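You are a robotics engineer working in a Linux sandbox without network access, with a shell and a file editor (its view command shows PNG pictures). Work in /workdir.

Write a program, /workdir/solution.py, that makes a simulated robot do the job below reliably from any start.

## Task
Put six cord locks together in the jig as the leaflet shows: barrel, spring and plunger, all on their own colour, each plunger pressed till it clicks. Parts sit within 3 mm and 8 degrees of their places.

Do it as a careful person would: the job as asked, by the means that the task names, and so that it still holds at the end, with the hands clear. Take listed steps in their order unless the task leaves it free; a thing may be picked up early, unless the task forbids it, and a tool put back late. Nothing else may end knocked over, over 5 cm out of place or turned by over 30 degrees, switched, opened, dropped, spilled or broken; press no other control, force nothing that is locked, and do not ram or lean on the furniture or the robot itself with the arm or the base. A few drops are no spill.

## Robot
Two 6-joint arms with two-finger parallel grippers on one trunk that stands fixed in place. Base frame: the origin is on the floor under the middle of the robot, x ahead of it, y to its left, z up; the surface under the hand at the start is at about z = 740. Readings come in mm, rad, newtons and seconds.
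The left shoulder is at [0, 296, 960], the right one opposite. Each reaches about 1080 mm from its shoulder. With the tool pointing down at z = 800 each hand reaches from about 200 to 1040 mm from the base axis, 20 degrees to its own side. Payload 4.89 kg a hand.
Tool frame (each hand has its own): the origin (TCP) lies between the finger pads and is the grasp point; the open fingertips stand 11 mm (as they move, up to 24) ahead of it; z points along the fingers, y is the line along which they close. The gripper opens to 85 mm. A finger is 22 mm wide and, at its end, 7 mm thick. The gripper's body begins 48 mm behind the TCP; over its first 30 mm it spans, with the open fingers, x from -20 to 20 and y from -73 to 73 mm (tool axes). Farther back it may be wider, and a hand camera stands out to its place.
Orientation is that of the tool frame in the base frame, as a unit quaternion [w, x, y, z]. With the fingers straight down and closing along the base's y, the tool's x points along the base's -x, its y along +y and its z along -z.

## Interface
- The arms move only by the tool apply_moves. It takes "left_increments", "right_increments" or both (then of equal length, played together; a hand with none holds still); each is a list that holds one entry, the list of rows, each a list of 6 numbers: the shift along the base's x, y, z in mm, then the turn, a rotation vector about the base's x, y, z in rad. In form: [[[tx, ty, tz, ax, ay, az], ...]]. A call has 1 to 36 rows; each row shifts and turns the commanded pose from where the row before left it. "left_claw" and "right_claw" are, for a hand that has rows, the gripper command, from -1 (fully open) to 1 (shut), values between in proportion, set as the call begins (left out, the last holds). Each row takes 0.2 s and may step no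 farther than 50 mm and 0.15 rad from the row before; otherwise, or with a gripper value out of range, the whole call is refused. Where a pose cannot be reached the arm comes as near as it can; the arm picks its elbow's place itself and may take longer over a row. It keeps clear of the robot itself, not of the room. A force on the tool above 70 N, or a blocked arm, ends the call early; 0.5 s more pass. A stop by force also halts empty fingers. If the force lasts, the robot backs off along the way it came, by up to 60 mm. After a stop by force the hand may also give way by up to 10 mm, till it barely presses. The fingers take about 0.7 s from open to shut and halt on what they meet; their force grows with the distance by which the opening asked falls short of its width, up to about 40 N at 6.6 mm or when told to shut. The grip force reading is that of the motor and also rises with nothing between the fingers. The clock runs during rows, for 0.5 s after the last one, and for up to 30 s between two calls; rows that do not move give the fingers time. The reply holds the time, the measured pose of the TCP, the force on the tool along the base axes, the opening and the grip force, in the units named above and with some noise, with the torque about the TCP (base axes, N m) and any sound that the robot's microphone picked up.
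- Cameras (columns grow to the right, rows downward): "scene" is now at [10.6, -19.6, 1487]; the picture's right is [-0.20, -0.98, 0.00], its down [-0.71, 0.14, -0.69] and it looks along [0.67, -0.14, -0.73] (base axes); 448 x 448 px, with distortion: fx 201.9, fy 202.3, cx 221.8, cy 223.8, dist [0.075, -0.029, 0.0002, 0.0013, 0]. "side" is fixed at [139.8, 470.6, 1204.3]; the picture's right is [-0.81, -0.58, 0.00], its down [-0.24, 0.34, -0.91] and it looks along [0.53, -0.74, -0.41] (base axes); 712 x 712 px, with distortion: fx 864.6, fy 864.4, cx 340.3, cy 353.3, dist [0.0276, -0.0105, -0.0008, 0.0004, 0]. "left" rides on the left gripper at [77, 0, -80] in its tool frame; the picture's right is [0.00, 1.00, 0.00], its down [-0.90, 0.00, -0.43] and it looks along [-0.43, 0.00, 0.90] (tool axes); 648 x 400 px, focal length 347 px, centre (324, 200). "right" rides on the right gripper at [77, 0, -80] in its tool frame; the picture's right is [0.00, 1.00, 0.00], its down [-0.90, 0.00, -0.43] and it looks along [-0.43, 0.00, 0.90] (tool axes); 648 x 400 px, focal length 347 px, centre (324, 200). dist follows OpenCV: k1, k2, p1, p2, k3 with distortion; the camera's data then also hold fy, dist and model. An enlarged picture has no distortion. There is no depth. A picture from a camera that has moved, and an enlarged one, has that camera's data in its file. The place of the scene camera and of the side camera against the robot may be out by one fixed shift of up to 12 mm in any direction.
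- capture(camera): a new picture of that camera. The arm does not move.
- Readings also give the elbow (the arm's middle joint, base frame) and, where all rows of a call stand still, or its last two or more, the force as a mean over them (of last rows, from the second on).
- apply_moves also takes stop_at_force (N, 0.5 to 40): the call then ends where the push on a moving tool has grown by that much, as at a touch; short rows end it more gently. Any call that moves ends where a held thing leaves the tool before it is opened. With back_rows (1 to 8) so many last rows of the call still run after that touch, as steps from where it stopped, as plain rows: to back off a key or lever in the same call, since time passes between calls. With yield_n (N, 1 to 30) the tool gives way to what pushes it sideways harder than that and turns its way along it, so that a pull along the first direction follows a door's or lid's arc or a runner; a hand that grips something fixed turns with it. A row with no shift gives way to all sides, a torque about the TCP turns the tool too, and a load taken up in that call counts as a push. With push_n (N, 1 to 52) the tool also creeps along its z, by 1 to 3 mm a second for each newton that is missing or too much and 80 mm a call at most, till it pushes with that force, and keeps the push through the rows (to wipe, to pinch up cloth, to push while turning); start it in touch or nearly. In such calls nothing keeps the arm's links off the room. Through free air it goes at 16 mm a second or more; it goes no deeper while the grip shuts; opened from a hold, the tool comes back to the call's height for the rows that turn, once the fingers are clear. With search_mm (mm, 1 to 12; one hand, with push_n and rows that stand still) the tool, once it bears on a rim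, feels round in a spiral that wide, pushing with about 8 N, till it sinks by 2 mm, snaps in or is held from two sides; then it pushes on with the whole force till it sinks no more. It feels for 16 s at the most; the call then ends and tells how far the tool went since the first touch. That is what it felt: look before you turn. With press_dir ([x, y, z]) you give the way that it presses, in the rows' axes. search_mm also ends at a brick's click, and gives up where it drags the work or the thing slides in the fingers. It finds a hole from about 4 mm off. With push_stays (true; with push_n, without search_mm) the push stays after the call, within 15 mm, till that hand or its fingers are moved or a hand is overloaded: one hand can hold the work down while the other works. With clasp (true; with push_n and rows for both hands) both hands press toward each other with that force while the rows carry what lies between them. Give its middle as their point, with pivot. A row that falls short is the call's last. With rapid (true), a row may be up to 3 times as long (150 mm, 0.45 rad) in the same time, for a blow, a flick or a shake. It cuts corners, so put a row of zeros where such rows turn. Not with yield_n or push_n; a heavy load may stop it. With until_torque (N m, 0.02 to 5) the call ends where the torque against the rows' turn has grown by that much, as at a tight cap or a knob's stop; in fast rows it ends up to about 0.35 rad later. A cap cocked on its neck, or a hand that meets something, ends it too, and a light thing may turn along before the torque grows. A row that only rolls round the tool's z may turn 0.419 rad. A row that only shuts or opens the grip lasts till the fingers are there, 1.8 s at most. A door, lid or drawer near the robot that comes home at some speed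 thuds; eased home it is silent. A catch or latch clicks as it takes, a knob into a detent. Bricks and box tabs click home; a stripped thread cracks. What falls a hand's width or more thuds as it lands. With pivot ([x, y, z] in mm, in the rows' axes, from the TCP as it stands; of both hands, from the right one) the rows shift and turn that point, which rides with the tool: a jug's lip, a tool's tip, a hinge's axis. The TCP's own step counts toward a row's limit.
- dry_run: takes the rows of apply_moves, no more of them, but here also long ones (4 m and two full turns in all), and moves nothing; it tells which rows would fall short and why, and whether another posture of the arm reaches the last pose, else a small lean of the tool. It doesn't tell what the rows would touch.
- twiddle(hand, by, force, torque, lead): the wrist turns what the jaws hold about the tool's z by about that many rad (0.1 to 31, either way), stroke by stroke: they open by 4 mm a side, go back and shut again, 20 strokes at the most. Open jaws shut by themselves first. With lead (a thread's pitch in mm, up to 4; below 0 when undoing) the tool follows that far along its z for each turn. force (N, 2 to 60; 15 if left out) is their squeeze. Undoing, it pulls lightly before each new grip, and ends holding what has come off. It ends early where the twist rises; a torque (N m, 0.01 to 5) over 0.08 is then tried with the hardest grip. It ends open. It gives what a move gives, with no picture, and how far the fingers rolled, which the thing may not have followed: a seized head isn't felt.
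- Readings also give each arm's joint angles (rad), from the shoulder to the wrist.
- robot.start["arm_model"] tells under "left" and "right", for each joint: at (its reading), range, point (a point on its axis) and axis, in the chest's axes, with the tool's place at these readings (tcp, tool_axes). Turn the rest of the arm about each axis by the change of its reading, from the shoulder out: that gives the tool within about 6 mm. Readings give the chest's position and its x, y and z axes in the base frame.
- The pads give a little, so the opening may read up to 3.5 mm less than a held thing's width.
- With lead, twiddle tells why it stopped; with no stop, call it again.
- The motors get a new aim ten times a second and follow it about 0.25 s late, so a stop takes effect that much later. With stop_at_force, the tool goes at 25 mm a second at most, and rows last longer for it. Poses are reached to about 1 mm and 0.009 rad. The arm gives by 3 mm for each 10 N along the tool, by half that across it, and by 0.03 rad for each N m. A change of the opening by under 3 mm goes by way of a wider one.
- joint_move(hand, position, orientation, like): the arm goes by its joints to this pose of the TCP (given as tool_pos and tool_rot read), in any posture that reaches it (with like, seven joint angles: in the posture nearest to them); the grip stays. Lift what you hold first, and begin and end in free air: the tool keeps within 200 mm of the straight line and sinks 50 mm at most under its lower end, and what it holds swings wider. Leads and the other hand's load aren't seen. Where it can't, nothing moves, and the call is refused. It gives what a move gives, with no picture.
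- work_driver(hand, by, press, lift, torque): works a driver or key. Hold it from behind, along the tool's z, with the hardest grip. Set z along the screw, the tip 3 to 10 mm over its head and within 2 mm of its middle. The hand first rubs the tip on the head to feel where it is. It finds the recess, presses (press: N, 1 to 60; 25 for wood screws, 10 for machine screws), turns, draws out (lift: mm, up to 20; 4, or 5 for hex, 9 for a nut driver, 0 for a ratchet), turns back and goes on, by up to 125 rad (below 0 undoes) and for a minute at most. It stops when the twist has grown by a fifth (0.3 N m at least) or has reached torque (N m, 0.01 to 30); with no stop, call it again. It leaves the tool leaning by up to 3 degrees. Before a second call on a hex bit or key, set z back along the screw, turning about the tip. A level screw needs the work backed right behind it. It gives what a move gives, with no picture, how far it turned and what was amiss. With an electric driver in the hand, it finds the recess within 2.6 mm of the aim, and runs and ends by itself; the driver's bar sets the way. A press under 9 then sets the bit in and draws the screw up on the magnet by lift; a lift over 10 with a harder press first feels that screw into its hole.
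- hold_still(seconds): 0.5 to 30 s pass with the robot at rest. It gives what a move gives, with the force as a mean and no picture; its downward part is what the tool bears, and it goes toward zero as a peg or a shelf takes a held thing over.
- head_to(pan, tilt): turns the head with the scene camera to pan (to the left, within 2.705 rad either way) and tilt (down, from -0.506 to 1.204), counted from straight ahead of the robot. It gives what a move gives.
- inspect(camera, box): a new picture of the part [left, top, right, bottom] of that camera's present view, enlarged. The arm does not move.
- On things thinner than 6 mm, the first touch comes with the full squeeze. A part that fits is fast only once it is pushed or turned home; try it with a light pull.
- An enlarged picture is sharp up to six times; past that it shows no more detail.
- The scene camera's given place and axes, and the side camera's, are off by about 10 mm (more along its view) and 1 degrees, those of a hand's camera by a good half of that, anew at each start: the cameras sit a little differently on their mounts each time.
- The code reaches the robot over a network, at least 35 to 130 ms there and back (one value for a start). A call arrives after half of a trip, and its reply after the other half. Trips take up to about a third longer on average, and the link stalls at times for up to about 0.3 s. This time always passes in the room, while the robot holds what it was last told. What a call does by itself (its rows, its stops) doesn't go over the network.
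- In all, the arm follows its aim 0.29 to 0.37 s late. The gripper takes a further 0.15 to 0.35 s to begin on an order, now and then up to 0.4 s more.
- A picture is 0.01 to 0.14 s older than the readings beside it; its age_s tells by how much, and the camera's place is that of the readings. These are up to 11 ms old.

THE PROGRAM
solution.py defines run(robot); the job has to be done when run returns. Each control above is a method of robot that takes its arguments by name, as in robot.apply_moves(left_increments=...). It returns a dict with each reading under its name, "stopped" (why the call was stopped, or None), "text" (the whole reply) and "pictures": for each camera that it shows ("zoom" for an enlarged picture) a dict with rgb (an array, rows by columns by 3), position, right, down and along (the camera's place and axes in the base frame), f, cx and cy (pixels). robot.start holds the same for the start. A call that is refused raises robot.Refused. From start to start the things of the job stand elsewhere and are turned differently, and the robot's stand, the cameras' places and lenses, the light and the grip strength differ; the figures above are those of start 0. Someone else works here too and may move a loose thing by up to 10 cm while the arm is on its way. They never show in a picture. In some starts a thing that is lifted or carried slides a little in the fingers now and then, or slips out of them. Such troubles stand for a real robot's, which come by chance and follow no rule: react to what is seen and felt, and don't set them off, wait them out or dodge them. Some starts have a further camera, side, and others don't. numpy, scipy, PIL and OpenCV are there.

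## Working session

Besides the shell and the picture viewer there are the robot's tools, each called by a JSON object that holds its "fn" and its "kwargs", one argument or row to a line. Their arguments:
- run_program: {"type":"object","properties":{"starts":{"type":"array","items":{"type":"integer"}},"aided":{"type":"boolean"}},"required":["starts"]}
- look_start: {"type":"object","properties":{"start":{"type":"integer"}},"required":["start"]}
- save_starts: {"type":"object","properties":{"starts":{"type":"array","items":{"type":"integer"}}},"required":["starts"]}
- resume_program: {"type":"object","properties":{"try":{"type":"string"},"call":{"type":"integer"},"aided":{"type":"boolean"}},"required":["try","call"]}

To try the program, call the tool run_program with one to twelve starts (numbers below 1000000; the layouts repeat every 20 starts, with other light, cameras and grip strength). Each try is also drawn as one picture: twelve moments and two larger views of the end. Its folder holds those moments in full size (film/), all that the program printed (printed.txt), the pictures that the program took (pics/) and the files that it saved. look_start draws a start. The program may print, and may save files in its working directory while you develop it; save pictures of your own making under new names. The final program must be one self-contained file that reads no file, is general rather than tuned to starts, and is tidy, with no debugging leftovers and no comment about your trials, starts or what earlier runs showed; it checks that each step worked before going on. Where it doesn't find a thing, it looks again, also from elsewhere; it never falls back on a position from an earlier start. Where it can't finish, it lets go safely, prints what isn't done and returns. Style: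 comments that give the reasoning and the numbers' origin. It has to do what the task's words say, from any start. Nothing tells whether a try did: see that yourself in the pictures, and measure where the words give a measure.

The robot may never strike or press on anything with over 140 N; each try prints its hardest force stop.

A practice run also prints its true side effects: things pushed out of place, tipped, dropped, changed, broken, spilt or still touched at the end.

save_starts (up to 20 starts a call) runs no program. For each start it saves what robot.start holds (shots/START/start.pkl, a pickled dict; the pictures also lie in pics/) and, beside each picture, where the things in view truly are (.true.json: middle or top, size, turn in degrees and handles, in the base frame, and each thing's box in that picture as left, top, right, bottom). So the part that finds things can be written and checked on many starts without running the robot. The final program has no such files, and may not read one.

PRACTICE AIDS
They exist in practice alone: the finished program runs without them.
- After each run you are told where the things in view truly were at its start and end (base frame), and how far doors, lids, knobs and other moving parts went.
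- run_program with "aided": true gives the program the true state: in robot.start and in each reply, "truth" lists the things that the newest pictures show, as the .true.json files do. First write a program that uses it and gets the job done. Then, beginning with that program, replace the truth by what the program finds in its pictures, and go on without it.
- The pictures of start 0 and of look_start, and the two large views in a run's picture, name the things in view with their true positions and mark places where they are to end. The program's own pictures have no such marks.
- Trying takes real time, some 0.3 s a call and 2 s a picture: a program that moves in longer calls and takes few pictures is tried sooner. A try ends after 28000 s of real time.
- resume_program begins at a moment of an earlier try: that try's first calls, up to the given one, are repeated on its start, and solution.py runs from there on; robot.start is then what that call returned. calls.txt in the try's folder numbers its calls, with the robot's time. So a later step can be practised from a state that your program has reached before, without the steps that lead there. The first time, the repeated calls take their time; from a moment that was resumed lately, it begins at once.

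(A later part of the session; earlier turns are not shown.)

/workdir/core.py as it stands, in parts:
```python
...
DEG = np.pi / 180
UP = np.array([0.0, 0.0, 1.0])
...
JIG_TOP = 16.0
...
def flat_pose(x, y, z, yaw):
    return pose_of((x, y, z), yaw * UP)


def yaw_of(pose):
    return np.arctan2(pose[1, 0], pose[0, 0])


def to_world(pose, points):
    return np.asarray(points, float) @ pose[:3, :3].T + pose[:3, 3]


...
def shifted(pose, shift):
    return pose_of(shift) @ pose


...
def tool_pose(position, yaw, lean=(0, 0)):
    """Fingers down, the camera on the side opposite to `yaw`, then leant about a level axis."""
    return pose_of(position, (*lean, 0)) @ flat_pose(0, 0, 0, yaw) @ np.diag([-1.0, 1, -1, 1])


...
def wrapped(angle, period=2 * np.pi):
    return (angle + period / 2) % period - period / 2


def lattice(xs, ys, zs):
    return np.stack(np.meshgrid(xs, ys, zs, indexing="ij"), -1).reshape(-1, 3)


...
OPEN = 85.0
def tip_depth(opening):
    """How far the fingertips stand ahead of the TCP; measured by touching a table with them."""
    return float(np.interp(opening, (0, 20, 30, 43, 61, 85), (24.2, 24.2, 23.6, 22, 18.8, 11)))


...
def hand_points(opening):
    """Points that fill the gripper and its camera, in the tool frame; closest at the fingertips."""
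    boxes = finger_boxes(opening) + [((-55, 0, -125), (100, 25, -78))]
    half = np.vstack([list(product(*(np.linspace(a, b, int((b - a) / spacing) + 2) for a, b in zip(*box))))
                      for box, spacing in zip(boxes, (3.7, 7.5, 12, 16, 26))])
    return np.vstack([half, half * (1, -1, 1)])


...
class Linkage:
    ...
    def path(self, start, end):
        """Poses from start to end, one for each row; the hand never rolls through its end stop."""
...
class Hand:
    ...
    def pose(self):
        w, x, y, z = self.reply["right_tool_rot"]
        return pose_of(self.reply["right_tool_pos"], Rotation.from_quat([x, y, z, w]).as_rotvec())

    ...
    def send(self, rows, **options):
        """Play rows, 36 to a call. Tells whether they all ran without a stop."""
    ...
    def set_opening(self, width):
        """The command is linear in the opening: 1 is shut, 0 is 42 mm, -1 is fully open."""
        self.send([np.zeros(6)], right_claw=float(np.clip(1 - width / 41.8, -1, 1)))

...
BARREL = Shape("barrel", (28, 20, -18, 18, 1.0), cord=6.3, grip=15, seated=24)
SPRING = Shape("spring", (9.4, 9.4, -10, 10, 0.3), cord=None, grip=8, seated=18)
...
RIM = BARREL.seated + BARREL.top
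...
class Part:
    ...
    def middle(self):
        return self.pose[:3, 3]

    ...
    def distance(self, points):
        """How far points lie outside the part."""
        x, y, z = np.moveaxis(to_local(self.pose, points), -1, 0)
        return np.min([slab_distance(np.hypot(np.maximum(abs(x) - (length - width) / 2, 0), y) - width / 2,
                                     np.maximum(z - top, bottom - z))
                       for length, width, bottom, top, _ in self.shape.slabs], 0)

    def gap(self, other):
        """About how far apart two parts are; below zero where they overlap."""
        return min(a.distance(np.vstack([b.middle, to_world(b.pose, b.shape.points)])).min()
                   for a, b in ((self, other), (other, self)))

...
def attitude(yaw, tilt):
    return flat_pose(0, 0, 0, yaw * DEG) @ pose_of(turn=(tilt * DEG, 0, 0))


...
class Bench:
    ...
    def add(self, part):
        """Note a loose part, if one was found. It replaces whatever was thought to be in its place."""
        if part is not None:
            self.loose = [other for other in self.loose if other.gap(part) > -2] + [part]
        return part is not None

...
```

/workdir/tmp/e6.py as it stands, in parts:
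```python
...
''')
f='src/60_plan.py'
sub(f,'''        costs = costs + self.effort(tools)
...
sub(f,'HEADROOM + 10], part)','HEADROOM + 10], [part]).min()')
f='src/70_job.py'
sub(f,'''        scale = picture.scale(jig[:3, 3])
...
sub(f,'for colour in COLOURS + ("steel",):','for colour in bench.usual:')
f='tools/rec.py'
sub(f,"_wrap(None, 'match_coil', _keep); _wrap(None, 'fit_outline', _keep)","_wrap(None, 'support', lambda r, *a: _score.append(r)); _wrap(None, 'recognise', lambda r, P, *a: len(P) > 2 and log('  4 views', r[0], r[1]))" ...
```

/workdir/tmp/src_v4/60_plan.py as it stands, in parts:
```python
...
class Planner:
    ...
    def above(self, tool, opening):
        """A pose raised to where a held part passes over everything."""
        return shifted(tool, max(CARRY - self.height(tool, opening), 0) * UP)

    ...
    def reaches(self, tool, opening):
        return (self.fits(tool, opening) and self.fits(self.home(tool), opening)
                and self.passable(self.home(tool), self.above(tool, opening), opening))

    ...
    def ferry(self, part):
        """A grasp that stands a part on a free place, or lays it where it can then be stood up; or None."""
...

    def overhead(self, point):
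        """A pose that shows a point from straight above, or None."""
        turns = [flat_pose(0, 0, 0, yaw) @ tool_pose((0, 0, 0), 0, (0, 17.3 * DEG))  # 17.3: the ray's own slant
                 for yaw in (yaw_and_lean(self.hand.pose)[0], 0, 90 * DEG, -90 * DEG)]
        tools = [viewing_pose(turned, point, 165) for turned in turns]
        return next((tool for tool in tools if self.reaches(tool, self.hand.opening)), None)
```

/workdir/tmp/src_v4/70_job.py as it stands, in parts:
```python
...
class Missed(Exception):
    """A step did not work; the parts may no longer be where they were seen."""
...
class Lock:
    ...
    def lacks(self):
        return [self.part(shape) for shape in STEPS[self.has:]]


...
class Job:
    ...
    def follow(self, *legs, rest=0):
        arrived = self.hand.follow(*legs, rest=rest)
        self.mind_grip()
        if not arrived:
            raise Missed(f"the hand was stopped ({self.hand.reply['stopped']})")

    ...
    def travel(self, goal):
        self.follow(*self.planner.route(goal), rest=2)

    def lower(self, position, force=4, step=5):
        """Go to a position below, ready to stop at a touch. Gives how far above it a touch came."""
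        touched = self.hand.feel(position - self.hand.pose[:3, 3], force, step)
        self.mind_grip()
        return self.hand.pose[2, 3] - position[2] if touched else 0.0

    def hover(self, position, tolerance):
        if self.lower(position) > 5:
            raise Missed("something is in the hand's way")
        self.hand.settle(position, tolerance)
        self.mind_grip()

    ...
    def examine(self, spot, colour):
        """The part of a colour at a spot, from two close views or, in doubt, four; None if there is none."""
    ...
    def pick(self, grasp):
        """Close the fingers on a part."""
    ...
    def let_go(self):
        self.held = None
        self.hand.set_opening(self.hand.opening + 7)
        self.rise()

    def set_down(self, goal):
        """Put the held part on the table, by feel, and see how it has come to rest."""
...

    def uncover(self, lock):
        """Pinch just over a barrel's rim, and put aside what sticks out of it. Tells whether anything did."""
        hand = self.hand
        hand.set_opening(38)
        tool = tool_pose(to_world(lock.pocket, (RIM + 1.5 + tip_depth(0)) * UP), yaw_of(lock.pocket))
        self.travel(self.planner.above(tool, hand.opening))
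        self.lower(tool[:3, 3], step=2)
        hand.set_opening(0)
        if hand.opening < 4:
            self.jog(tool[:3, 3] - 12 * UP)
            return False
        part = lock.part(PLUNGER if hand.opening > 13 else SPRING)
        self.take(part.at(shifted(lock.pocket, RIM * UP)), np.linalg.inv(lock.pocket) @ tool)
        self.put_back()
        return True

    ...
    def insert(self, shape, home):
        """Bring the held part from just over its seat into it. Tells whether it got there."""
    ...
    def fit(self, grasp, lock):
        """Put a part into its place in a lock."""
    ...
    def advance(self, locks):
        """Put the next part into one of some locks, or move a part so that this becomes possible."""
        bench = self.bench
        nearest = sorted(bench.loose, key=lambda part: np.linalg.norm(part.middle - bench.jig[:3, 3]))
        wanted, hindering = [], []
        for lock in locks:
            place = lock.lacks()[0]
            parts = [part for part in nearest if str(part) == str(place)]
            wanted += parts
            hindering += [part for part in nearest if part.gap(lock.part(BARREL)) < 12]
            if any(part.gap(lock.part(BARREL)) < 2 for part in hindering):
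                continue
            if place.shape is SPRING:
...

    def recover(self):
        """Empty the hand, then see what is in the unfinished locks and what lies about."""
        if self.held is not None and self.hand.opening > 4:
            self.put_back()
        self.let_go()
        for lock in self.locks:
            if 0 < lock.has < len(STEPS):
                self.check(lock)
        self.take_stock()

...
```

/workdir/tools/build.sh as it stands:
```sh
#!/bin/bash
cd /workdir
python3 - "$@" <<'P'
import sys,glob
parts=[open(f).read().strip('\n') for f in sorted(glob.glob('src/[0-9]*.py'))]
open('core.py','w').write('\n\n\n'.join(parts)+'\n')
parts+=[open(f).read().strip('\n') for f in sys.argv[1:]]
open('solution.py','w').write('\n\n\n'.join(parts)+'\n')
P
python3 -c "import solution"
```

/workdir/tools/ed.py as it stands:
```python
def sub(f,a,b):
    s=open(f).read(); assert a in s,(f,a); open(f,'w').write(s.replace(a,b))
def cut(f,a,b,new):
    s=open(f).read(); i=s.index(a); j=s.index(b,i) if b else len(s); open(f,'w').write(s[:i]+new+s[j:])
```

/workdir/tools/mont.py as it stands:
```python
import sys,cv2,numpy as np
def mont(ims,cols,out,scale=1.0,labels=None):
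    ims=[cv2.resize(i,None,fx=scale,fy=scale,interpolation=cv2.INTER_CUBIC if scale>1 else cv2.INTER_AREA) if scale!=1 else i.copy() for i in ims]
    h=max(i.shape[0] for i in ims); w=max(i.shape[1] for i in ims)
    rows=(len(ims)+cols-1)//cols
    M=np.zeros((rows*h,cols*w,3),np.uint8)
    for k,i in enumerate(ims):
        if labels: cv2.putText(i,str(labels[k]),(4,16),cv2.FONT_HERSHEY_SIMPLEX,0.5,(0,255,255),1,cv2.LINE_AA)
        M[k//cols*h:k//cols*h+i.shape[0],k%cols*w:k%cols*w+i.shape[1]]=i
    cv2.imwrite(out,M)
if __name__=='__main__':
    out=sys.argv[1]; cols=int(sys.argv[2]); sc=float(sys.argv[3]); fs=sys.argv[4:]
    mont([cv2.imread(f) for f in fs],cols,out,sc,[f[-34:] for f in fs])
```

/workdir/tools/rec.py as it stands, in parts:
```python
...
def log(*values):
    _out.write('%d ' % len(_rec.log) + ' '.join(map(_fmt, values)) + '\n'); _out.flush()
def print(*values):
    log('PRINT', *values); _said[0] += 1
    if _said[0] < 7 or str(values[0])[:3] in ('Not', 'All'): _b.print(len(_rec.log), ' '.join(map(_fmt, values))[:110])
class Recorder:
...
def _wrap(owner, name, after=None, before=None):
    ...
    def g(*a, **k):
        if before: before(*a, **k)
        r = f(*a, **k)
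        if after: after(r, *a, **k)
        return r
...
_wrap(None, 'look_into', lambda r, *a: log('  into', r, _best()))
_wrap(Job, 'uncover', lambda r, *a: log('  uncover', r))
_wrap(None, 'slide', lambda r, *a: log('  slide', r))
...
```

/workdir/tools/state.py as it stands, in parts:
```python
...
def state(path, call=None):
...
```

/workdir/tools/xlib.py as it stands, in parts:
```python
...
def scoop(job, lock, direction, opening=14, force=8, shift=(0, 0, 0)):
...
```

```bash
cd /workdir && ls runs/023_start9 && grep -E "TRIAL|axis|STATE|stock|jig" runs/023_start9/dev.txt | cut -c1-420; grep -i spring runs/023_start9/dev.txt | head
```

```text
calls.txt
dev.txt
film
film.png
log.pkl
pics
printed.txt
solution.py
states.pkl
21 jig [744.8 -180.1 739.7] 0.00 [-1.8 -0.6 4.9] [0.2 -0.1 0.1]
130 stock [] 18 boxes 3
130 STATE
135 axis 46.00 [1.0 -0.0 11.1]
150 TRIAL 46 11.50 4 8.20 [([719.0, -231.0, 751.0], 46.0, 90)] 11.2/10.5/11,t90 11.0/10.5/11,t90 F8 shut 10.4/9.2/11,t90 G11 10.5/9.2/11,t90 11.5/8.9/11,t90 13.7/8.9/13,t90 14.8/8.9/14,t90 16.8/8.9/16,t90 18.7/8.9/18,t90 20.5/8.9/20,t90
172 TRIAL 46 10.50 7 7 [([719.0, -230.0, 751.0], -149.0, 90)] 11.2/10.4/11,t90 10.8/11.4/11,t90 F16 shut 10.4/9.5/11,t90 G11 10.4/9.5/11,t90 10.4/9.1/11,t90 10.5/9.1/11,t90 10.6/9.1/11,t90 13.0/7.0/11,t90 14.1/6.1/11,t90 15.4/6.1/11,t90 17.3/6.1/11,t90 19.3/6.1/11,t90
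196 TRIAL 46 10.50 4 0 [([719.0, -230.0, 751.0], -141.0, 90)] 10.9/9.6/11,t90 10.8/10.1/11,t90 F11 shut 10.7/9.3/11,t90 G36 10.7/9.3/11,t90 14.4/0.0/11,t90 14.5/0.0/11,t90 15.1/0.0/11,t90 16.1/0.0/11,t90 18.1/0.0/11,t90 19.0/0.0/11,t90 20.8/0.0/11,t90
216 TRIAL 58 11.50 7 8.20 [([719.0, -231.0, 751.0], -133.0, 90)] 10.1/10.6/11,t90 9.6/10.8/11,t90 F15 shut 9.4/9.6/11,t90 G14 9.4/9.6/11,t90 9.5/9.6/11,t90 9.4/9.6/11,t90 9.7/9.6/11,t90 13.0/6.4/11,t90 13.2/6.0/11,t90 14.0/9.1/11,t90 16.1/9.1/11,t90 18.2/9.1/11,t90 20.2/9.1/11,t90
234 TRIAL 58 11.50 7 0 [([719.0, -232.0, 751.0], -130.0, 90)] 10.5/10.5/11,t90 9.7/10.5/11,t90 F18 shut 9.3/9.6/11,t90 G44 9.4/9.6/11,t90 9.3/9.6/11,t90 9.4/9.6/11,t90 10.3/9.1/11,t90 15.0/0.0/11,t90 15.4/0.0/11,t90 17.3/0.0/11,t90 19.4/0.0/11,t90
240 axis 25.33 [0.9 -1.5 11.1]
258 TRIAL 46 11.50 4 8.20 [([773.0, -231.0, 751.0], 25.0, 90)] 11.3/11.6/11,t90 11.0/11.6/11,t90 F9 shut 10.8/9.2/11,t90 G7 10.8/9.2/11,t90 11.3/8.8/11,t90 12.9/7.5/11,t90 14.5/7.5/11,t90 15.5/7.5/11,t90 17.3/7.5/11,t90 19.2/7.5/11,t90
283 TRIAL 46 10.50 7 7 [([771.0, -233.0, 751.0], 43.0, 90)] 10.6/9.7/11,t90 10.4/10.1/11,t90 F14 shut 9.9/9.3/11,t90 G6 9.9/9.3/11,t90 9.9/9.3/11,t90 9.9/9.3/11,t90 10.0/9.3/11,t90 12.2/9.3/12,t91 14.0/9.3/14,t91 15.6/9.3/16,t91 18.7/9.3/19,t91 19.6/9.3/20,t91
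304 TRIAL 46 10.50 4 0 [([772.0, -232.0, 751.0], 37.0, 90)] 10.9/10.1/11,t90 10.7/10.3/11,t90 F8 shut 10.6/8.9/11,t90 G32 10.7/8.9/11,t90 10.9/8.8/11,t90 15.0/0.0/11,t90 15.3/0.0/11,t90 16.5/0.4/11,t90 17.4/0.4/11,t90 19.5/0.4/11,t90
324 TRIAL 58 11.50 7 8.20 [([771.0, -232.0, 751.0], 48.0, 90)] 10.8/11.4/11,t90 10.3/11.4/11,t90 F14 shut 9.5/9.7/11,t90 G4 9.5/9.7/11,t90 9.6/9.7/11,t90 9.6/9.7/11,t90 9.9/9.7/11,t90 12.1/9.0/12,t95 14.1/9.0/11,t90 15.8/9.0/11,t90 18.1/9.0/11,t90 19.2/9.0/11,t90
345 TRIAL 58 11.50 7 0 [([771.0, -233.0, 751.0], 49.0, 90)] 10.7/10.7/11,t90 10.3/10.7/11,t90 F11 shut 9.9/9.6/11,t90 G40 9.9/9.1/11,t90 9.9/9.1/11,t90 10.1/9.1/11,t90 10.1/9.1/11,t90 14.8/0.0/11,t90 15.2/0.0/11,t90 15.7/0.0/11,t90 16.5/0.0/11,t90 19.0/0.0/11,t90
110 examine steel [546.8 -62.1 753.7] -> steel spring [546.9 -62.4 749.7] t0 y153.0 1.13
114 examine steel [550.8 47.9 753.7] -> steel spring [549.0 47.7 749.7] t0 y105.0 1.21
118 examine steel [670.8 -172.1 753.7] -> steel spring [672.4 -171.7 744.5] t91 y-81.2 0.98
122 examine steel [868.8 -60.1 753.7] -> steel spring [869.2 -60.7 749.7] t0 y-111.0 1.17
126 examine steel [768.8 -226.1 753.7] -> steel spring [772.2 -231.3 750.8] t91 y-154.3 1.17
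130 examine steel [716.8 -230.1 753.7] -> steel spring [718.6 -231.1 751.1] t90 y-134.0 1.16
135 examine steel [718.8 -232.1 753.7] -> steel spring [718.8 -231.1 750.7] t90 y-134.0 1.14
240 examine steel [770.8 -232.1 753.7] -> steel spring [772.3 -231.2 750.8] t91 y-154.0 1.27
```

```bash
cd /workdir && python3 - <<'P'
import sys; sys.path.insert(0,'tools')
from ed import *
sub('src/60_plan.py','''    def overhead(self, point):''','''    def scoop(self, spring, pocket):
        """A pose with the fingertips' corners 3 mm over a pocket that a spring lies in, or None.

        The fingers are too wide to stand beside the spring. Leant by 45 degrees, and at least 47
        degrees to the pocket's length, their corners reach just below the spring's middle.
        """
        axis = spring.pose[:3, 2] @ pocket[:3, :3]
        slant = wrapped(np.arctan2(axis[1], axis[0]), np.pi)
        best, most = None, 1.0
        for turn in np.copysign(max(abs(slant), 47 * DEG), slant) + np.array([0, np.pi]):
            tool = flat_pose(0, 0, 0, yaw_of(pocket) + turn) @ tool_pose((0, 0, 0), 0, (0, 45 * DEG))
            corners = to_world(tool, lattice((-11, 11), 0, tip_depth(0)))
            tool = shifted(tool, to_world(pocket, (JIG_TOP + 3) * UP) - corners[corners[:, 2].argmin()])
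            points = to_world(tool, hand_points(11))
            room = self.bench.room(points[points[:, 2] > self.bench.height + JIG_TOP + 15] - 9 * UP, [spring]).min()
            if room > most and self.reaches(tool, 18):
                best, most = tool, room
        return best

    def overhead(self, point):''')
sub('src/70_job.py','''    def uncover(self, lock):''','''    def scoop(self, spring, tool):
        """Lift a spring out of the pocket that it lies in, and lay it on the jig beside that."""
        hand, bench = self.hand, self.bench
        bench.loose.remove(spring)
        places = to_world(bench.jig, lattice((-20, 20), (-26, 26), JIG_TOP + 5))
        place = places[np.argmin(np.linalg.norm(places - spring.middle, axis=1)
                                 + [100 * any(part.distance(place) < 25 for part in bench.loose) for place in places])]
        x, y, _ = place - to_world(tool, (0, 0, tip_depth(0)))
        hand.set_opening(11)
        self.travel(self.planner.above(tool, hand.opening))
        self.hover(tool[:3, 3], 0.45)
        self.lower(tool[:3, 3] - 16 * UP, force=8, step=1)
        hand.send([(0, 0, -1.5, 0, 0, 0)] * 4 + [np.zeros(6)] * 2)  # about 15 N wedge the corners in
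        hand.set_opening(7.8)  # a harder squeeze would pop the spring out of so slight a hold
        hand.send([np.zeros(6)] * 2 + [(0, 0, 0.9, 0, 0, 0)] * 22)
        self.follow([shifted(tool, (x * share, y * share, 4)) for share in np.linspace(0, 1, 12)])
        self.lower(tool[:3, 3] + (x, y, -3), force=2.5, step=1)
        self.let_go()
        hand.set_opening(OPEN)
        if not bench.add(self.examine(place, "steel") or self.examine(spring.middle, "steel")):
            raise Missed("a spring has got away")

    def move_aside(self, part):
        """Move a part toward a free place. Tells whether there was a way to take hold of it."""
        grasp = self.planner.ferry(part)
        if grasp:
            self.pick(grasp)
            self.set_down(grasp.goal)
            return True
        for lock in self.locks:
            sunk = part.shape is SPRING and lock.has == 0 and lock.part(BARREL).distance(part.middle) < 0
            tool = self.planner.scoop(part, lock.pocket) if sunk else None
            if tool is not None:
                self.scoop(part, tool)
                return True
        return False

    def uncover(self, lock):''')
cut('src/70_job.py','''        wanted, hindering = [], []''','''    def recover(self):''','''        # The jig is cleared first, while there is the most room on it.
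        hindering = [part for part in nearest if any(part.gap(lock.part(BARREL)) < 12 for lock in locks)]
        if any(map(self.move_aside, sorted(hindering, key=lambda part: -part.foot))):
            return True
        awkward = []
        for lock in locks:
            if any(part.gap(lock.part(BARREL)) < 2 for part in hindering):
                continue
            place = lock.lacks()[0]
            if place.shape is SPRING:
                goals = [shifted(lock.pocket, (RIM + 4) * UP) @ attitude(yaw, 0) for yaw in range(0, 360, 15)]
            else:
                goals = [place.pose @ attitude(yaw, 0) for yaw in (0, 180)]
            for part in (part for part in nearest if str(part) == str(place)):
                grasp = part.tilt < 10 * DEG and self.planner.grasp(part, goals, leans=[0])
                if grasp:
                    self.fit(grasp, lock)
                    return True
                awkward.append(part)
        # What lies down or is hard to get at goes to a free place; failing that, what stands near it does.
        neighbours = [part for part in nearest if any(part.gap(other) < 40 for other in awkward + hindering)]
        return any(self.move_aside(part) for part in dict.fromkeys(awkward + neighbours)
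                   if not part.parked and part not in hindering)

''')
P
sed -n '/def advance/,/def recover/p' src/70_job.py
```

```text
    def advance(self, locks):
        """Put the next part into one of some locks, or move a part so that this becomes possible."""
        bench = self.bench
        nearest = sorted(bench.loose, key=lambda part: np.linalg.norm(part.middle - bench.jig[:3, 3]))
        # The jig is cleared first, while there is the most room on it.
        hindering = [part for part in nearest if any(part.gap(lock.part(BARREL)) < 12 for lock in locks)]
        if any(map(self.move_aside, sorted(hindering, key=lambda part: -part.foot))):
            return True
        awkward = []
        for lock in locks:
            if any(part.gap(lock.part(BARREL)) < 2 for part in hindering):
                continue
            place = lock.lacks()[0]
            if place.shape is SPRING:
                goals = [shifted(lock.pocket, (RIM + 4) * UP) @ attitude(yaw, 0) for yaw in range(0, 360, 15)]
            else:
                goals = [place.pose @ attitude(yaw, 0) for yaw in (0, 180)]
            for part in (part for part in nearest if str(part) == str(place)):
                grasp = part.tilt < 10 * DEG and self.planner.grasp(part, goals, leans=[0])
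                if grasp:
                    self.fit(grasp, lock)
                    return True
                awkward.append(part)
        # What lies down or is hard to get at goes to a free place; failing that, what stands near it does.
        neighbours = [part for part in nearest if any(part.gap(other) < 40 for other in awkward + hindering)]
        return any(self.move_aside(part) for part in dict.fromkeys(awkward + neighbours)
                   if not part.parked and part not in hindering)

    def recover(self):
```

```bash
cd /workdir && cat tools/state.py && python3 - <<'P'
import sys; sys.path.insert(0,'tools')
from ed import *
sub('tools/rec.py',"_wrap(Job, 'uncover'","_wrap(Job, 'scoop', lambda r, s, p, t: log('  scooped'), lambda s, p, t: log('scoop', p, t[:3, 3]))\n_wrap(Job, 'uncover'")
P
tools/build.sh tools/rec.py && cat > tmp/t2.py <<'P'
import sys; sys.path.insert(0,'tools'); sys.path.insert(0,'.')
from state import *
from core import *
import time
job=state('023_start9',130)
for p in job.bench.loose:
    if p.shape is SPRING and p.tilt>1:
        t=time.time(); g=job.planner.ferry(p); print(p.middle, g and g.cost, time.time()-t)
        for l in job.locks:
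            if l.part(BARREL).distance(p.middle)<0:
                t=job.planner.scoop(p,l.pocket); print(t if t is None else t.round(2))
P
python3 tmp/t2.py
```

```text
from logs import *
import core as c
def state(path, call=None):
    S=pickle.load(open(path+'/states.pkl','rb')); L=load(path)
    k=max(k for k in S if call is None or k<=call); s=pickle.loads(S[k])
    class R: start=unpack(L[0][2])
    hand=c.Hand(R); hand.reply=[r for _,_,r in L[:k] if 'right_tool_rot' in r][-1]; hand.mount_error=s['mount']; hand.balance=s['balance']
    b=c.Bench.__new__(c.Bench); b.jig=s['jig']; b.height=b.jig[2,3]; b.boxes=s['boxes']; b.wood=s['wood']; b.table=s['table']
    for n in ('tall','taller','bare','clutter'): setattr(b,n,s[n].astype(float))
    sh={x.name:x for x in c.STEPS}
    b.loose=[c.Part(sh[n],col,p) for n,col,p in s['loose']]
    job=c.Job.__new__(c.Job); job.hand=hand; job.bench=b; job.held=None; job.locks=[c.Lock(*l) for l in s['locks']]; job.record(job.locks[0],job.locks[0].has)
    job.planner=c.Planner(hand,b); job.L=L
    return jobTraceback (most recent call last):
  File "/workdir/tmp/t2.py", line 5, in <module>
    job=state('023_start9',130)
  File "/workdir/tools/state.py", line 4, in state
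    S=pickle.load(open(path+'/states.pkl','rb')); L=load(path)
                  ~~~~^^^^^^^^^^^^^^^^^^^^^^^^^
FileNotFoundError: [Errno 2] No such file or directory: '023_start9/states.pkl'
```

```bash
cd /workdir && sed -i "s#state('023#state('runs/023#" tmp/t2.py && python3 tmp/t2.py
```

```text
[ 672.38 -171.71  744.48] 0.10655540544904582 2.0565505027770996
[ 772.23 -231.28  750.8 ] None 3.4494259357452393
[[   0.52   -0.68    0.52  763.99]
 [  -0.48   -0.73   -0.48 -225.72]
 [   0.71    0.     -0.71  783.55]
 [   0.      0.      0.      1.  ]]
[ 718.6  -231.11  751.13] None 7.946795225143433
[[  -0.52    0.68   -0.52  725.64]
 [   0.48    0.73    0.48 -238.45]
 [   0.71    0.     -0.71  783.55]
 [   0.      0.      0.      1.  ]]
```

{"fn": "run_program", "kwargs": {
  "starts": [29,49],
  "aided": true
}}

```text
start 29: the program ran to its end; ended at 1506 s after 860 calls; force stops 0; side effects: none; picture: runs/024_start29/film.png
truly, at the start (base frame, mm): lock barrel middle [538.0, -236.0, 758.0], turned 154.0 degrees; barrel spring middle [869.0, -60.0, 750.0], turned 65.0 degrees; lock barrel middle [776.0, -56.0, 758.0], turned 171.0 degrees; barrel spring middle [719.0, -231.0, 751.0], turned 46.0 degrees; lock barrel middle [580.0, 0.0, 758.0], turned -60.0 degrees; barrel spring middle [547.0, -62.0, 750.0], turned -37.0 degrees; lock barrel middle [873.0, -209.0, 758.0], turned 20.0 degrees; barrel spring middle [549.0, 48.0, 750.0], turned -71.0 degrees; lock barrel middle [646.0, -73.0, 758.0], turned -98.0 degrees; barrel spring middle [673.0, -172.0, 745.0], turned 103.0 degrees; lock barrel middle [789.0, 162.0, 758.0], turned 34.0 degrees; barrel spring middle [773.0, -231.0, 751.0], turned 25.0 degrees; oval plunger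 middle [679.0, -244.0, 754.0], turned 86.0 degrees; oval plunger middle [567.0, -399.0, 754.0], turned -29.0 degrees; oval plunger middle [842.0, -161.0, 754.0], turned 79.0 degrees; oval plunger middle [547.0, -443.0, 754.0], turned -82.0 degrees
truly, at the end (base frame, mm): lock barrel middle [771.0, -128.0, 764.0], turned 88.0 degrees; barrel spring middle [719.0, -232.0, 758.0], turned 86.0 degrees; lock barrel middle [719.0, -180.0, 764.0], turned 90.0 degrees; barrel spring middle [770.0, -128.0, 758.0], turned 114.0 degrees; lock barrel middle [719.0, -232.0, 764.0], turned -90.0 degrees; barrel spring middle [771.0, -232.0, 758.0], turned -14.0 degrees; lock barrel middle [719.0, -128.0, 764.0], turned 89.0 degrees; barrel spring middle [718.0, -180.0, 758.0], turned -67.0 degrees; lock barrel middle [771.0, -180.0, 764.0], turned -90.0 degrees; barrel spring middle [771.0, -180.0, 758.0], turned 31.0 degrees; lock barrel middle [771.0, -232.0, 764.0], turned 90.0 degrees; barrel spring middle [719.0, -129.0, 758.0], turned 141.0 degrees; oval plunger middle [719.0, -128.0, 783.0], turned 89.0 degrees; oval plunger middle [771.0, -180.0, 783.0], turned -90.0 degrees; oval plunger middle [719.0, -232.0, 783.0], turned 91.0 degrees; oval plunger middle [771.0, -128.0, 783.0], turned -90.0 degrees
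181 Looking again, as a spring has got away.
762 The blue plunger has slid in the fingers and is taken afresh.
861 All six cord locks are put together.

start 49: the program ran to its end; ended at 2724 s after 1400 calls; force stops 0; side effects: none; picture: runs/024_start49/film.png
truly, at the start (base frame, mm): lock barrel middle [538.0, -236.0, 758.0], turned 154.0 degrees; barrel spring middle [869.0, -60.0, 750.0], turned 65.0 degrees; lock barrel middle [776.0, -56.0, 758.0], turned 171.0 degrees; barrel spring middle [719.0, -231.0, 751.0], turned 46.0 degrees; lock barrel middle [580.0, 0.0, 758.0], turned -60.0 degrees; barrel spring middle [547.0, -62.0, 750.0], turned -37.0 degrees; lock barrel middle [873.0, -209.0, 758.0], turned 20.0 degrees; barrel spring middle [549.0, 48.0, 750.0], turned -71.0 degrees; lock barrel middle [646.0, -73.0, 758.0], turned -98.0 degrees; barrel spring middle [673.0, -172.0, 745.0], turned 103.0 degrees; lock barrel middle [789.0, 162.0, 758.0], turned 34.0 degrees; barrel spring middle [773.0, -231.0, 751.0], turned 25.0 degrees; oval plunger middle [679.0, -244.0, 754.0], turned 86.0 degrees; oval plunger middle [567.0, -399.0, 754.0], turned -29.0 degrees; oval plunger middle [842.0, -161.0, 754.0], turned 79.0 degrees; oval plunger middle [547.0, -443.0, 754.0], turned -82.0 degrees
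truly, at the end (base frame, mm): lock barrel middle [771.0, -128.0, 764.0], turned 89.0 degrees; barrel spring middle [719.0, -232.0, 758.0], turned 84.0 degrees; lock barrel middle [719.0, -180.0, 764.0], turned 90.0 degrees; barrel spring middle [846.0, -269.0, 745.0], turned 44.0 degrees; lock barrel middle [719.0, -232.0, 764.0], turned -91.0 degrees; barrel spring middle [770.0, -232.0, 758.0], turned -41.0 degrees; lock barrel middle [719.0, -128.0, 764.0], turned 90.0 degrees; barrel spring middle [719.0, -180.0, 758.0], turned -60.0 degrees; lock barrel middle [771.0, -180.0, 764.0], turned -89.0 degrees; barrel spring middle [771.0, -181.0, 758.0], turned 16.0 degrees; lock barrel middle [771.0, -232.0, 764.0], turned 89.0 degrees; barrel spring middle [760.0, -202.0, 761.0], turned 42.0 degrees; oval plunger middle [679.0, -244.0, 754.0], turned 86.0 degrees; oval plunger middle [567.0, -399.0, 754.0], turned -29.0 degrees; oval plunger middle [842.0, -161.0, 754.0], turned 79.0 degrees; oval plunger middle [547.0, -443.0, 754.0], turned -82.0 degrees
221 Looking again, as a spring has got away.
460 Looking again, as a spring has got away.
744 Looking again, as the blue barrel is not in the fingers.
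CRASH RuntimeError('dev cap on calls')
```

```bash
cd /workdir; sed -n '20,75p' runs/024_start29/dev.txt | cut -c1-170; echo ======; grep -vE "confirm|into|slide|held|insert" runs/024_start49/dev.txt | sed -n '20,140p' | cut -c1-170
```

```text
127 examine steel [769.0 -225.8 754.2] -> steel spring [772.6 -230.8 751.3] t90 y-155.5 1.22
131 examine steel [745.0 -223.9 754.2] -> None 0.53
139   4 views steel spring [747.7 -245.4 760.2] t37 y-116.4 0.32
139 examine steel [745.0 -237.9 754.2] -> None 0.55
143 examine steel [744.9 -125.9 754.2] -> None 0.52
147 examine steel [715.0 -227.9 754.2] -> steel spring [718.8 -230.7 750.9] t89 y-127.6 1.21
151 examine steel [870.8 -59.8 754.2] -> steel spring [869.4 -60.1 750.2] t0 y-117.0 1.15
151 stock [] 18 boxes 3
151 scoop steel spring [772.6 -230.8 751.3] t90 y-155.5 [764.1 -225.5 784.1]
177   4 views steel spring [758.7 -202.1 760.9] t90 y42.1 0.67
177 examine steel [764.9 -205.8 761.2] -> None 0.70
181 examine steel [772.6 -230.8 751.3] -> None 0.36
181 PRINT Looking again, as a spring has got away.
211 examine steel [672.9 -169.9 754.2] -> steel spring [672.5 -171.5 745.0] t91 y-81.2 0.99
219   4 views steel spring [758.0 -201.8 761.1] t89 y-140.9 0.73
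219 examine steel [760.9 -205.9 754.2] -> steel spring [758.0 -201.8 761.1] t89 y-140.9 0.79
219 stock [] 18 boxes 3
219 pick steel spring [758.0 -201.8 761.1] t89 y-140.9 lean [-2.0 2.2] hold [-22.3 6.0 0.5] 9.40 23.40 to steel spring [845.0 -269.8 744.9] t90 y-137.4
222   confirm steel spring [758.0 -201.8 761.1] t89 y-140.9 -> [0.2 0.3 0.0] 0.72
225   held [-0.2 0.0 22.2] 9.20
236 examine steel [845.1 -270.2 744.6] -> steel spring [843.2 -272.2 745.0] t90 y43.3 0.95
236 scoop steel spring [718.8 -230.7 750.9] t89 y-127.6 [725.8 -238.2 784.1]
258   4 views steel spring [730.4 -210.4 761.1] t90 y-134.0 0.71
258 examine steel [724.9 -205.9 761.2] -> steel spring [730.4 -210.4 761.1] t90 y-134.0 0.74
258   scooped
258 pick steel spring [730.4 -210.4 761.1] t90 y-134.0 lean [-0.0 0.0] hold [21.7 -5.8 0.0] 9.40 23.40 to steel spring [875.0 -319.8 744.9] t90 y-134.0
261   confirm steel spring [730.4 -210.4 761.1] t90 y-134.0 -> [0.1 0.1 0.0] 0.82
265   held [0.3 0.0 21.9] 9.10
276 examine steel [874.8 -319.8 744.6] -> steel spring [873.6 -321.4 744.9] t90 y-133.5 1.00
276 pick black barrel [580.0 -0.5 758.2] t0 y123.0 lean [0.0 -0.0] hold [-0.0 -0.0 27.2] 20 34 to black barrel [719.0 -231.9 764.2] t0 y90.0
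279   confirm black barrel [580.0 -0.5 758.2] t0 y123.0 -> [0.0 0.6 0.0] 0.91
284   held [0.2 0.0 26.0] 20.00
292   slide 0.00
293   insert True [0.4 -0.3 0.2] [0.3 0.2 0.2] 20.00 
297   confirm black barrel [719.0 -231.9 764.2] t0 y90.0 -> [0.2 -0.5 0.0] 1.01
297   into nothing 0.00
297 pick blue barrel [775.8 -55.9 758.2] t0 y171.0 lean [0.0 -0.0] hold [0.0 -0.0 27.2] 20 34 to blue barrel [718.9 -179.9 764.2] t0 y90.0
300   confirm blue barrel [775.8 -55.9 758.2] t0 y171.0 -> [0.0 0.4 0.0] 1.10
304   held [-0.7 0.0 27.0] 20.00
311   slide 0.00
312   insert True [0.3 0.4 0.2] [-0.3 0.2 -0.1] 20.00 
316   confirm blue barrel [718.9 -179.9 764.2] t0 y90.0 -> [0.6 -0.1 0.0] 1.05
316   into nothing 0.00
316 pick blue barrel [645.7 -72.6 758.2] t0 y81.0 lean [0.0 -0.0] hold [0.0 0.0 27.2] 20 34 to blue barrel [770.9 -179.8 764.2] t0 y90.0
319   confirm blue barrel [645.7 -72.6 758.2] t0 y81.0 -> [-0.1 -0.1 0.0] 1.09
322   held [-0.8 0.0 27.3] 20.00
329   slide 0.00
330   insert True [0.4 0.1 0.0] [0.2 -0.4 1.8] 20.00 
334   confirm blue barrel [770.9 -179.8 764.2] t0 y90.0 -> [0.6 -0.1 0.0] 1.07
334   into nothing 0.00
334 pick red barrel [873.1 -208.9 758.2] t0 y18.5 lean [0.0 -0.0] hold [0.0 0.0 27.2] 20 34 to red barrel [718.9 -127.9 764.2] t0 y90.0
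337   confirm red barrel [873.1 -208.9 758.2] t0 y18.5 -> [-0.1 0.0 0.0] 0.96
341   held [0.1 0.0 27.2] 19.90
348   slide 0.00
349   insert True [0.3 0.1 -0.2] [0.4 -1.4 -0.1] 19.90 
353   confirm red barrel [718.9 -127.9 764.2] t0 y90.0 -> [-0.1 0.6 0.0] 1.04
======
127 examine steel [744.9 -238.1 754.2] -> None 0.44
135   4 views steel spring [752.2 -129.7 755.9] t82 y84.3 0.33
135 examine steel [745.0 -132.1 754.2] -> None 0.69
139 examine steel [547.1 -63.9 754.2] -> steel spring [547.2 -62.6 750.2] t0 y159.0 1.07
143 examine steel [768.9 -224.1 754.2] -> steel spring [772.8 -231.1 751.3] t89 y-155.5 1.14
147 examine steel [714.9 -228.1 754.2] -> steel spring [719.1 -230.7 751.3] t90 y-134.0 1.15
151 examine steel [673.0 -172.0 754.2] -> steel spring [672.5 -171.6 744.9] t90 y-75.7 0.93
155 examine steel [679.4 311.9 754.2] -> None 0.44
160 examine steel [869.1 -60.2 754.2] -> steel spring [869.7 -60.5 750.2] t0 y-117.0 1.14
160 stock [] 18 boxes 3
160 scoop steel spring [719.1 -230.7 751.3] t90 y-134.0 [725.7 -238.5 784.1]
188 examine steel [724.9 -206.1 761.2] -> None 0.45
192 examine steel [719.1 -230.7 751.3] -> steel spring [718.5 -232.8 751.1] t89 y-140.4 1.08
192   scooped
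192 scoop steel spring [772.8 -231.1 751.3] t89 y-155.5 [764.1 -225.8 784.1]
217   4 views steel spring [760.5 -201.7 760.9] t90 y-99.0 0.61
217 examine steel [764.9 -206.1 761.2] -> None 0.64
221 examine steel [772.8 -231.1 751.3] -> None 0.33
221 PRINT Looking again, as a spring has got away.
255   4 views steel spring [747.5 -237.0 751.8] t20 y61.7 0.34
255 examine steel [744.9 -232.1 754.2] -> None 0.59
259 examine steel [744.9 -180.1 754.2] -> None 0.52
263 examine steel [671.0 -172.0 754.2] -> steel spring [672.6 -171.5 744.9] t90 y-75.4 0.93
267 examine steel [745.0 -132.1 754.2] -> None 0.41
275   4 views steel spring [760.0 -201.7 761.4] t90 y-139.0 0.65
275 examine steel [762.9 -200.1 754.2] -> None 0.70
280 examine steel [542.9 -221.9 754.2] -> None 0.32
284 examine steel [743.0 -92.1 754.2] -> None 0.30
288 examine steel [699.1 -52.1 754.2] -> None 0.12
316 examine steel [673.0 -172.0 754.2] -> steel spring [672.2 -171.8 745.0] t91 y-81.2 0.98
324   4 views steel spring [747.4 -237.0 752.1] t18 y-176.9 0.34
324 examine steel [744.9 -232.1 754.2] -> None 0.59
328 examine steel [744.9 -180.1 754.2] -> None 0.47
332 examine steel [745.0 -126.1 754.2] -> None 0.46
336 examine steel [539.1 28.1 754.2] -> None 0.51
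340 examine steel [777.1 -46.1 754.2] -> None 0.47
344 examine steel [619.2 106.0 754.2] -> None 0.14
348 examine steel [615.2 74.0 754.2] -> None 0.12
352 examine steel [605.2 92.0 754.2] -> None 0.11
356 examine steel [743.0 -92.1 754.2] -> None 0.33
388   4 views steel spring [752.3 -129.2 756.1] t80 y86.0 0.35
388 examine steel [745.0 -128.1 754.2] -> None 0.70
396   4 views steel spring [748.7 -195.4 754.9] t68 y-98.5 0.35
396 examine steel [742.9 -198.1 754.2] -> None 0.58
400 examine steel [669.0 -174.0 754.2] -> steel spring [672.3 -171.8 745.0] t89 y-81.2 0.88
404 examine steel [748.9 -214.1 754.2] -> None 0.51
412   4 views steel spring [743.4 -167.6 751.3] t39 y-89.5 0.37
412 examine steel [745.0 -172.1 754.2] -> None 0.59
416 examine steel [744.9 -238.1 754.2] -> None 0.42
420 examine steel [603.4 318.0 754.2] -> None 0.36
424 examine steel [926.9 -202.3 754.2] -> None 0.20
429 examine steel [540.9 -221.9 754.2] -> None 0.30
433 examine steel [934.8 -334.3 754.2] -> None 0.24
433 stock ['steel spring'] 17 boxes 3
433 scoop steel spring [718.5 -232.8 751.1] t89 y-140.4 [725.7 -238.5 784.1]
456   4 views steel spring [730.2 -211.8 760.7] t90 y-136.0 0.68
456 examine steel [724.9 -206.1 761.2] -> None 0.71
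460 examine steel [718.5 -232.8 751.1] -> None 0.46
460 PRINT Looking again, as a spring has got away.
490 examine steel [671.0 -172.0 754.2] -> steel spring [672.3 -171.9 745.0] t91 y-82.2 0.99
498   4 views steel spring [747.6 -245.3 761.0] t38 y-78.1 0.34
498 examine steel [744.9 -238.1 754.2] -> None 0.60
502 examine steel [744.9 -180.1 754.2] -> None 0.49
510   4 views steel spring [730.2 -212.0 760.9] t90 y-136.0 0.67
510 examine steel [730.9 -212.1 754.2] -> None 0.72
514 examine steel [745.0 -126.1 754.2] -> None 0.51
523   4 views steel spring [686.8 319.0 750.1] t21 y142.2 0.40
523 examine steel [679.4 311.9 754.2] -> None 0.66
527 examine steel [542.9 -221.9 754.2] -> None 0.38
531 examine steel [663.3 216.0 754.2] -> None 0.38
535 examine steel [895.4 309.7 754.2] -> None 0.29
543   4 views steel spring [760.1 -202.0 760.8] t90 y-140.5 0.62
543 examine steel [762.9 -200.1 754.2] -> None 0.71
571 examine steel [675.0 -170.0 754.2] -> steel spring [672.4 -171.9 744.9] t90 y-77.5 0.97
579   4 views steel spring [747.3 -192.9 761.0] t44 y12.3 0.35
579 examine steel [744.9 -186.1 754.2] -> None 0.55
583 examine steel [738.9 -242.1 754.2] -> None 0.44
587 examine steel [745.0 -172.1 754.2] -> None 0.38
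591 examine steel [744.9 -232.1 754.2] -> None 0.43
595 examine steel [739.0 -132.1 754.2] -> None 0.46
599 examine steel [541.1 30.1 754.2] -> None 0.09
603 examine steel [683.4 313.9 754.2] -> None 0.45
607 examine steel [617.2 104.0 754.2] -> None 0.13
611 examine steel [605.2 98.0 754.2] -> None 0.09
620   4 views steel spring [777.7 -47.4 767.5] t98 y3.9 0.36
620 examine steel [775.1 -46.1 754.2] -> None 0.55
624 examine steel [605.2 36.0 754.2] -> None 0.16
628 examine steel [615.2 56.0 754.2] -> None 0.14
660   4 views steel spring [752.2 -129.7 755.9] t81 y83.6 0.34
660 examine steel [745.0 -128.1 754.2] -> None 0.70
664 examine steel [746.9 -214.1 754.2] -> None 0.48
668 examine steel [669.0 -174.0 754.2] -> steel spring [672.8 -171.8 744.9] t90 y-78.0 0.91
676   4 views steel spring [741.8 -194.2 753.5] t27 y-95.3 0.40
676 examine steel [742.9 -198.1 754.2] -> None 0.59
684   4 views steel spring [743.6 -167.8 751.5] t39 y-7.0 0.41
684 examine steel [745.0 -174.1 754.2] -> None 0.56
688 examine steel [744.9 -238.1 754.2] -> None 0.36
692 examine steel [601.4 318.0 754.2] -> None 0.36
696 examine steel [542.9 -221.9 754.2] -> None 0.20
700 examine steel [926.9 -196.3 754.2] -> None 0.23
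704 examine steel [740.9 -260.1 754.2] -> None 0.41
709 examine steel [822.8 -340.2 754.2] -> None 0.29
714 examine steel [940.8 -330.3 754.2] -> None 0.19
718 examine steel [770.9 -190.1 754.2] -> None 0.44
718 stock ['steel spring', 'steel spring'] 16 boxes 3
718 pick black barrel [580.1 -0.5 758.2] t0 y122.0 lean [0.0 -0.0] hold [0.0 0.0 27.2] 20 34 to black barrel [718.9 -232.1 764.2] t0 y89.9
737 pick blue barrel [775.8 -56.4 758.2] t0 y172.0 lean [0.0 -0.0] hold [0.0 0.0 27.2] 20 34 to blue barrel [718.9 -180.1 764.2] t0 y89.9
744 PRINT Looking again, as the blue barrel is not in the fingers.
777 examine blue [797.0 -76.2 754.2] -> blue barrel [797.2 -77.1 758.2] t0 y171.0 1.09
781 examine steel [671.0 -172.0 754.2] -> steel spring [672.4 -171.7 745.0] t89 y-79.8 0.96
789   4 views steel spring [744.1 -166.2 754.8] t19 y127.1 0.49
789 examine steel [737.0 -172.1 754.2] -> None 0.59
798   4 views steel spring [685.1 320.2 755.3] t41 y25.8 0.41
798 examine steel [679.4 311.9 754.2] -> None 0.57
802 examine steel [744.9 -180.1 754.2] -> None 0.45
806 examine steel [746.9 -238.1 754.2] -> None 0.47
814   4 views steel spring [743.1 -127.6 765.1] t18 y51.1 0.39
814 examine steel [745.0 -130.1 754.2] -> None 0.80
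818 examine steel [897.4 309.7 754.2] -> None 0.21
826   4 views steel spring [760.2 -201.6 761.0] t90 y-139.0 0.65
826 examine steel [758.9 -202.1 754.2] -> None 0.68
```

```bash
cd /workdir && cat tools/logs.py tools/checks.py tmp/v5.py; ls -la runs/024_start49 runs/024_start29
```

```text
import pickle,sys,glob,cv2,numpy as np
sys.path.insert(0,'/workdir'); sys.path.insert(0,'/workdir/tools')
from mont import mont
import core
np.set_printoptions(precision=2,suppress=True,linewidth=200)
def unpack(r):
    r=dict(r)
    if r.get('pictures'): r['pictures']={k:dict(p,rgb=cv2.imdecode(p['rgb'],1)) for k,p in r['pictures'].items()}
    return r
def load(path): return pickle.load(open(path+'/log.pkl','rb'))
def bgr(P): return cv2.cvtColor(P.rgb,cv2.COLOR_RGB2BGR)
class Set:
    """collected pictures"""
        L=load(path); s.start=L[0][2]; s.pics={}; s.truth={}; s.path=path
        for i,(n,a,r) in enumerate(L):
            if n!='note': continue
            if a[0]=='cal': s.jig,s.mount=a[1:3]; continue
            rep=unpack(L[i-1][2]); P=core.Picture(list(rep['pictures'].values())[0])
            P.tool,P.opening=a[1],a[2]; P.nominal=P.tool@core.CAMERA; P.remount(s.mount); P.hide_fingers(P.tool,P.opening); P.args=a[3:]
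            s.pics.setdefault(a[0],[]).append(P)
            for t in rep.get('truth',[]):
                if t['name'] in ('lock barrel','barrel spring','oval plunger'): s.truth[tuple(t['centre'])]=t
        P=s.pics['over'][1]
        plate=np.median(P.sample(P.rgb,core.to_world(s.jig,np.array([(u,v,16) for u in(-45,-12,12,45) for v in(-72,-26,26,72)],float))[None])[0],0)
        for L in s.pics.values():
            for P in L: P.balance=plate.mean()/plate
def draw(P,part,im=None,col=(0,255,0)):
    im=bgr(P) if im is None else im
    for p in P.pixels(core.to_world(part.pose,part.outline(P)[0])): cv2.circle(im,tuple(int(round(v)) for v in p),1,col,-1)
    return im
def exams(paths):
    for path in paths:
        for e in pickle.load(open(path+'/exam.pkl','rb')):
            Ps=[]
            for d in e['pics']:
                P=core.Picture.__new__(core.Picture); P.__dict__.update(d); P.rgb=cv2.imdecode(d['rgb'],1); P.hidden=np.unpackbits(d['hidden']).reshape(P.rgb.shape[:2])>0; Ps.append(P)
            yield dict(e,pics=Ps)
def crop(P,point,half=22,size=200,im=None):
    c=P.pixels(point); r=half*P.scale(point); k=size/2/r
    return cv2.warpAffine(bgr(P) if im is None else im,np.array([[k,0,size/2-k*c[0]],[0,k,size/2-k*c[1]]]),(size,size),flags=cv2.INTER_CUBIC)
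from logs import *
import re
def picture_at(L,i,mount,balance):
    """Picture of call i (1-based as in dev.txt)"""
    class R:
        start=unpack(L[0][2])
        def inspect(s,**k): return unpack(L[i-1][2])
        capture=inspect
    h=core.Hand(R()); h.mount_error=mount; h.balance=balance
    j=i-2
    while 'right_tool_pos' not in L[j][2]: j-=1
    h.reply=L[j][2]
    return h.picture(None if L[i-1][0]=='capture' else h.pose[:3,3],50)
def checks(path):
    L=load(path); S={k:pickle.loads(v) for k,v in pickle.load(open(path+'/states.pkl','rb')).items()}
    for line in open(path+'/dev.txt'):
        m=re.match(r'(\d+)   confirm (\w+) barrel \[(\S+) (\S+) 76[34]\.\d\] t0 y(89|9[01])',line)
        if m:
            i=int(m[1]); ks=[k for k in S if k>=i]; s=S[min(ks)] if ks else S[max(S)]
            lock=min((core.Lock(*l) for l in s['locks']),key=lambda l:np.hypot(l.pocket[0,3]-float(m[3]),l.pocket[1,3]-float(m[4])))
            if not ks and path[-2:]!='13' : lock.has=-1
            yield i,lock,picture_at(L,i,s['mount'],s['balance'])
def examined(path):
    """(call, colour, spot, pictures, truth near) for each examine of a run with dev.txt"""
    L=load(path); s=pickle.loads(list(pickle.load(open(path+'/states.pkl','rb')).values())[0])
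    for line in open(path+'/dev.txt'):
        m=re.match(r'(\d+) examine (\w+) \[(\S+) (\S+) (\S+)\] -> (.*)',line)
        if m:
            i=int(m[1]); idx=[j for j in range(i,i-8,-1) if L[j-1][0]=='inspect'][:2][::-1]; spot=np.array([float(m[k]) for k in (3,4,5)])
            T=[t for j in range(i-4,min(i+2,len(L))) for t in L[j][2].get('truth',[]) if np.hypot(*(np.array(t['centre'])-spot)[:2])<15]
            yield dict(call=i,colour=m[2],spot=spot,pics=[picture_at(L,j,s['mount'],s['balance']) for j in idx],truth=T[0] if T else None,result=m[6],path=path)
import sys; sys.path.insert(0,'tools')
from checks import *
from core import *
ims=[];lab=[]
for i,lock,P in checks(sys.argv[1]):
    b=confirm(lock.part(BARREL),P,1.5)
    if b is None: continue
    pose=b.pose; dk=np.exp(P.shades.min(2)); br=np.exp(P.shades.max(2))
    bore=to_world(pose,lattice(within(7,0.4),within(4.8,0.4),18))[None]; rim=to_world(pose,oval(25,17,18))[None]; v=P.sample(dk,bore)
    rings=P.sample(dk,to_world(pose,oval(8.4,8.4,3)+lattice(within(1.2,0.2),within(1.2,0.2),0)[:,None])); u,p=np.percentile(v,(50,95))
    t='%d %.2f %.2f %.2f'%(i,np.median(P.sample(br,bore))/np.median(P.sample(br,rim)),p-u,(np.percentile(rings,15,axis=1).max()-u)/(p-u))
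    if int(sys.argv[2])<=i<=int(sys.argv[3]): ims.append(crop(P,pose[:3,3]+4*UP,15,200)); lab.append(t)
mont(ims,6,'tmp/b1.png',labels=lab)
runs/024_start29:
total 123392
drwxr-xr-x  4 agent agent     4096 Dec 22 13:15 .
drwxr-xr-x 76 agent agent     4096 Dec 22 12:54 ..
-rw-r--r--  1 agent agent    19784 Jan  1  1970 calls.txt
-rw-r--r--  1 agent agent    16230 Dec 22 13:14 dev.txt
drwxr-xr-x  2 agent agent     4096 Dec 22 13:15 film
-rw-r--r--  1 agent agent  1091833 Jan  1  1970 film.png
-rw-r--r--  1 agent agent 80295877 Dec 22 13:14 log.pkl
drwxr-xr-x  2 agent agent    20480 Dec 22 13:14 pics
-rw-r--r--  1 agent agent      152 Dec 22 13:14 printed.txt
-rw-r--r--  1 agent agent    85669 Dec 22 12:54 solution.py
-rw-r--r--  1 agent agent 44801995 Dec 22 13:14 states.pkl

runs/024_start49:
total 207668
drwxr-xr-x  4 agent agent      4096 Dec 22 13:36 .
drwxr-xr-x 76 agent agent      4096 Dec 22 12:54 ..
-rw-r--r--  1 agent agent     32419 Jan  1  1970 calls.txt
-rw-r--r--  1 agent agent     19470 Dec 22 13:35 dev.txt
drwxr-xr-x  2 agent agent      4096 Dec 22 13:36 film
-rw-r--r--  1 agent agent   1171304 Jan  1  1970 film.png
-rw-r--r--  1 agent agent 185251706 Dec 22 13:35 log.pkl
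drwxr-xr-x  2 agent agent     36864 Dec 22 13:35 pics
-rw-r--r--  1 agent agent       190 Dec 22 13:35 printed.txt
-rw-r--r--  1 agent agent     85669 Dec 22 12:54 solution.py
-rw-r--r--  1 agent agent  26023674 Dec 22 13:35 states.pkl
```

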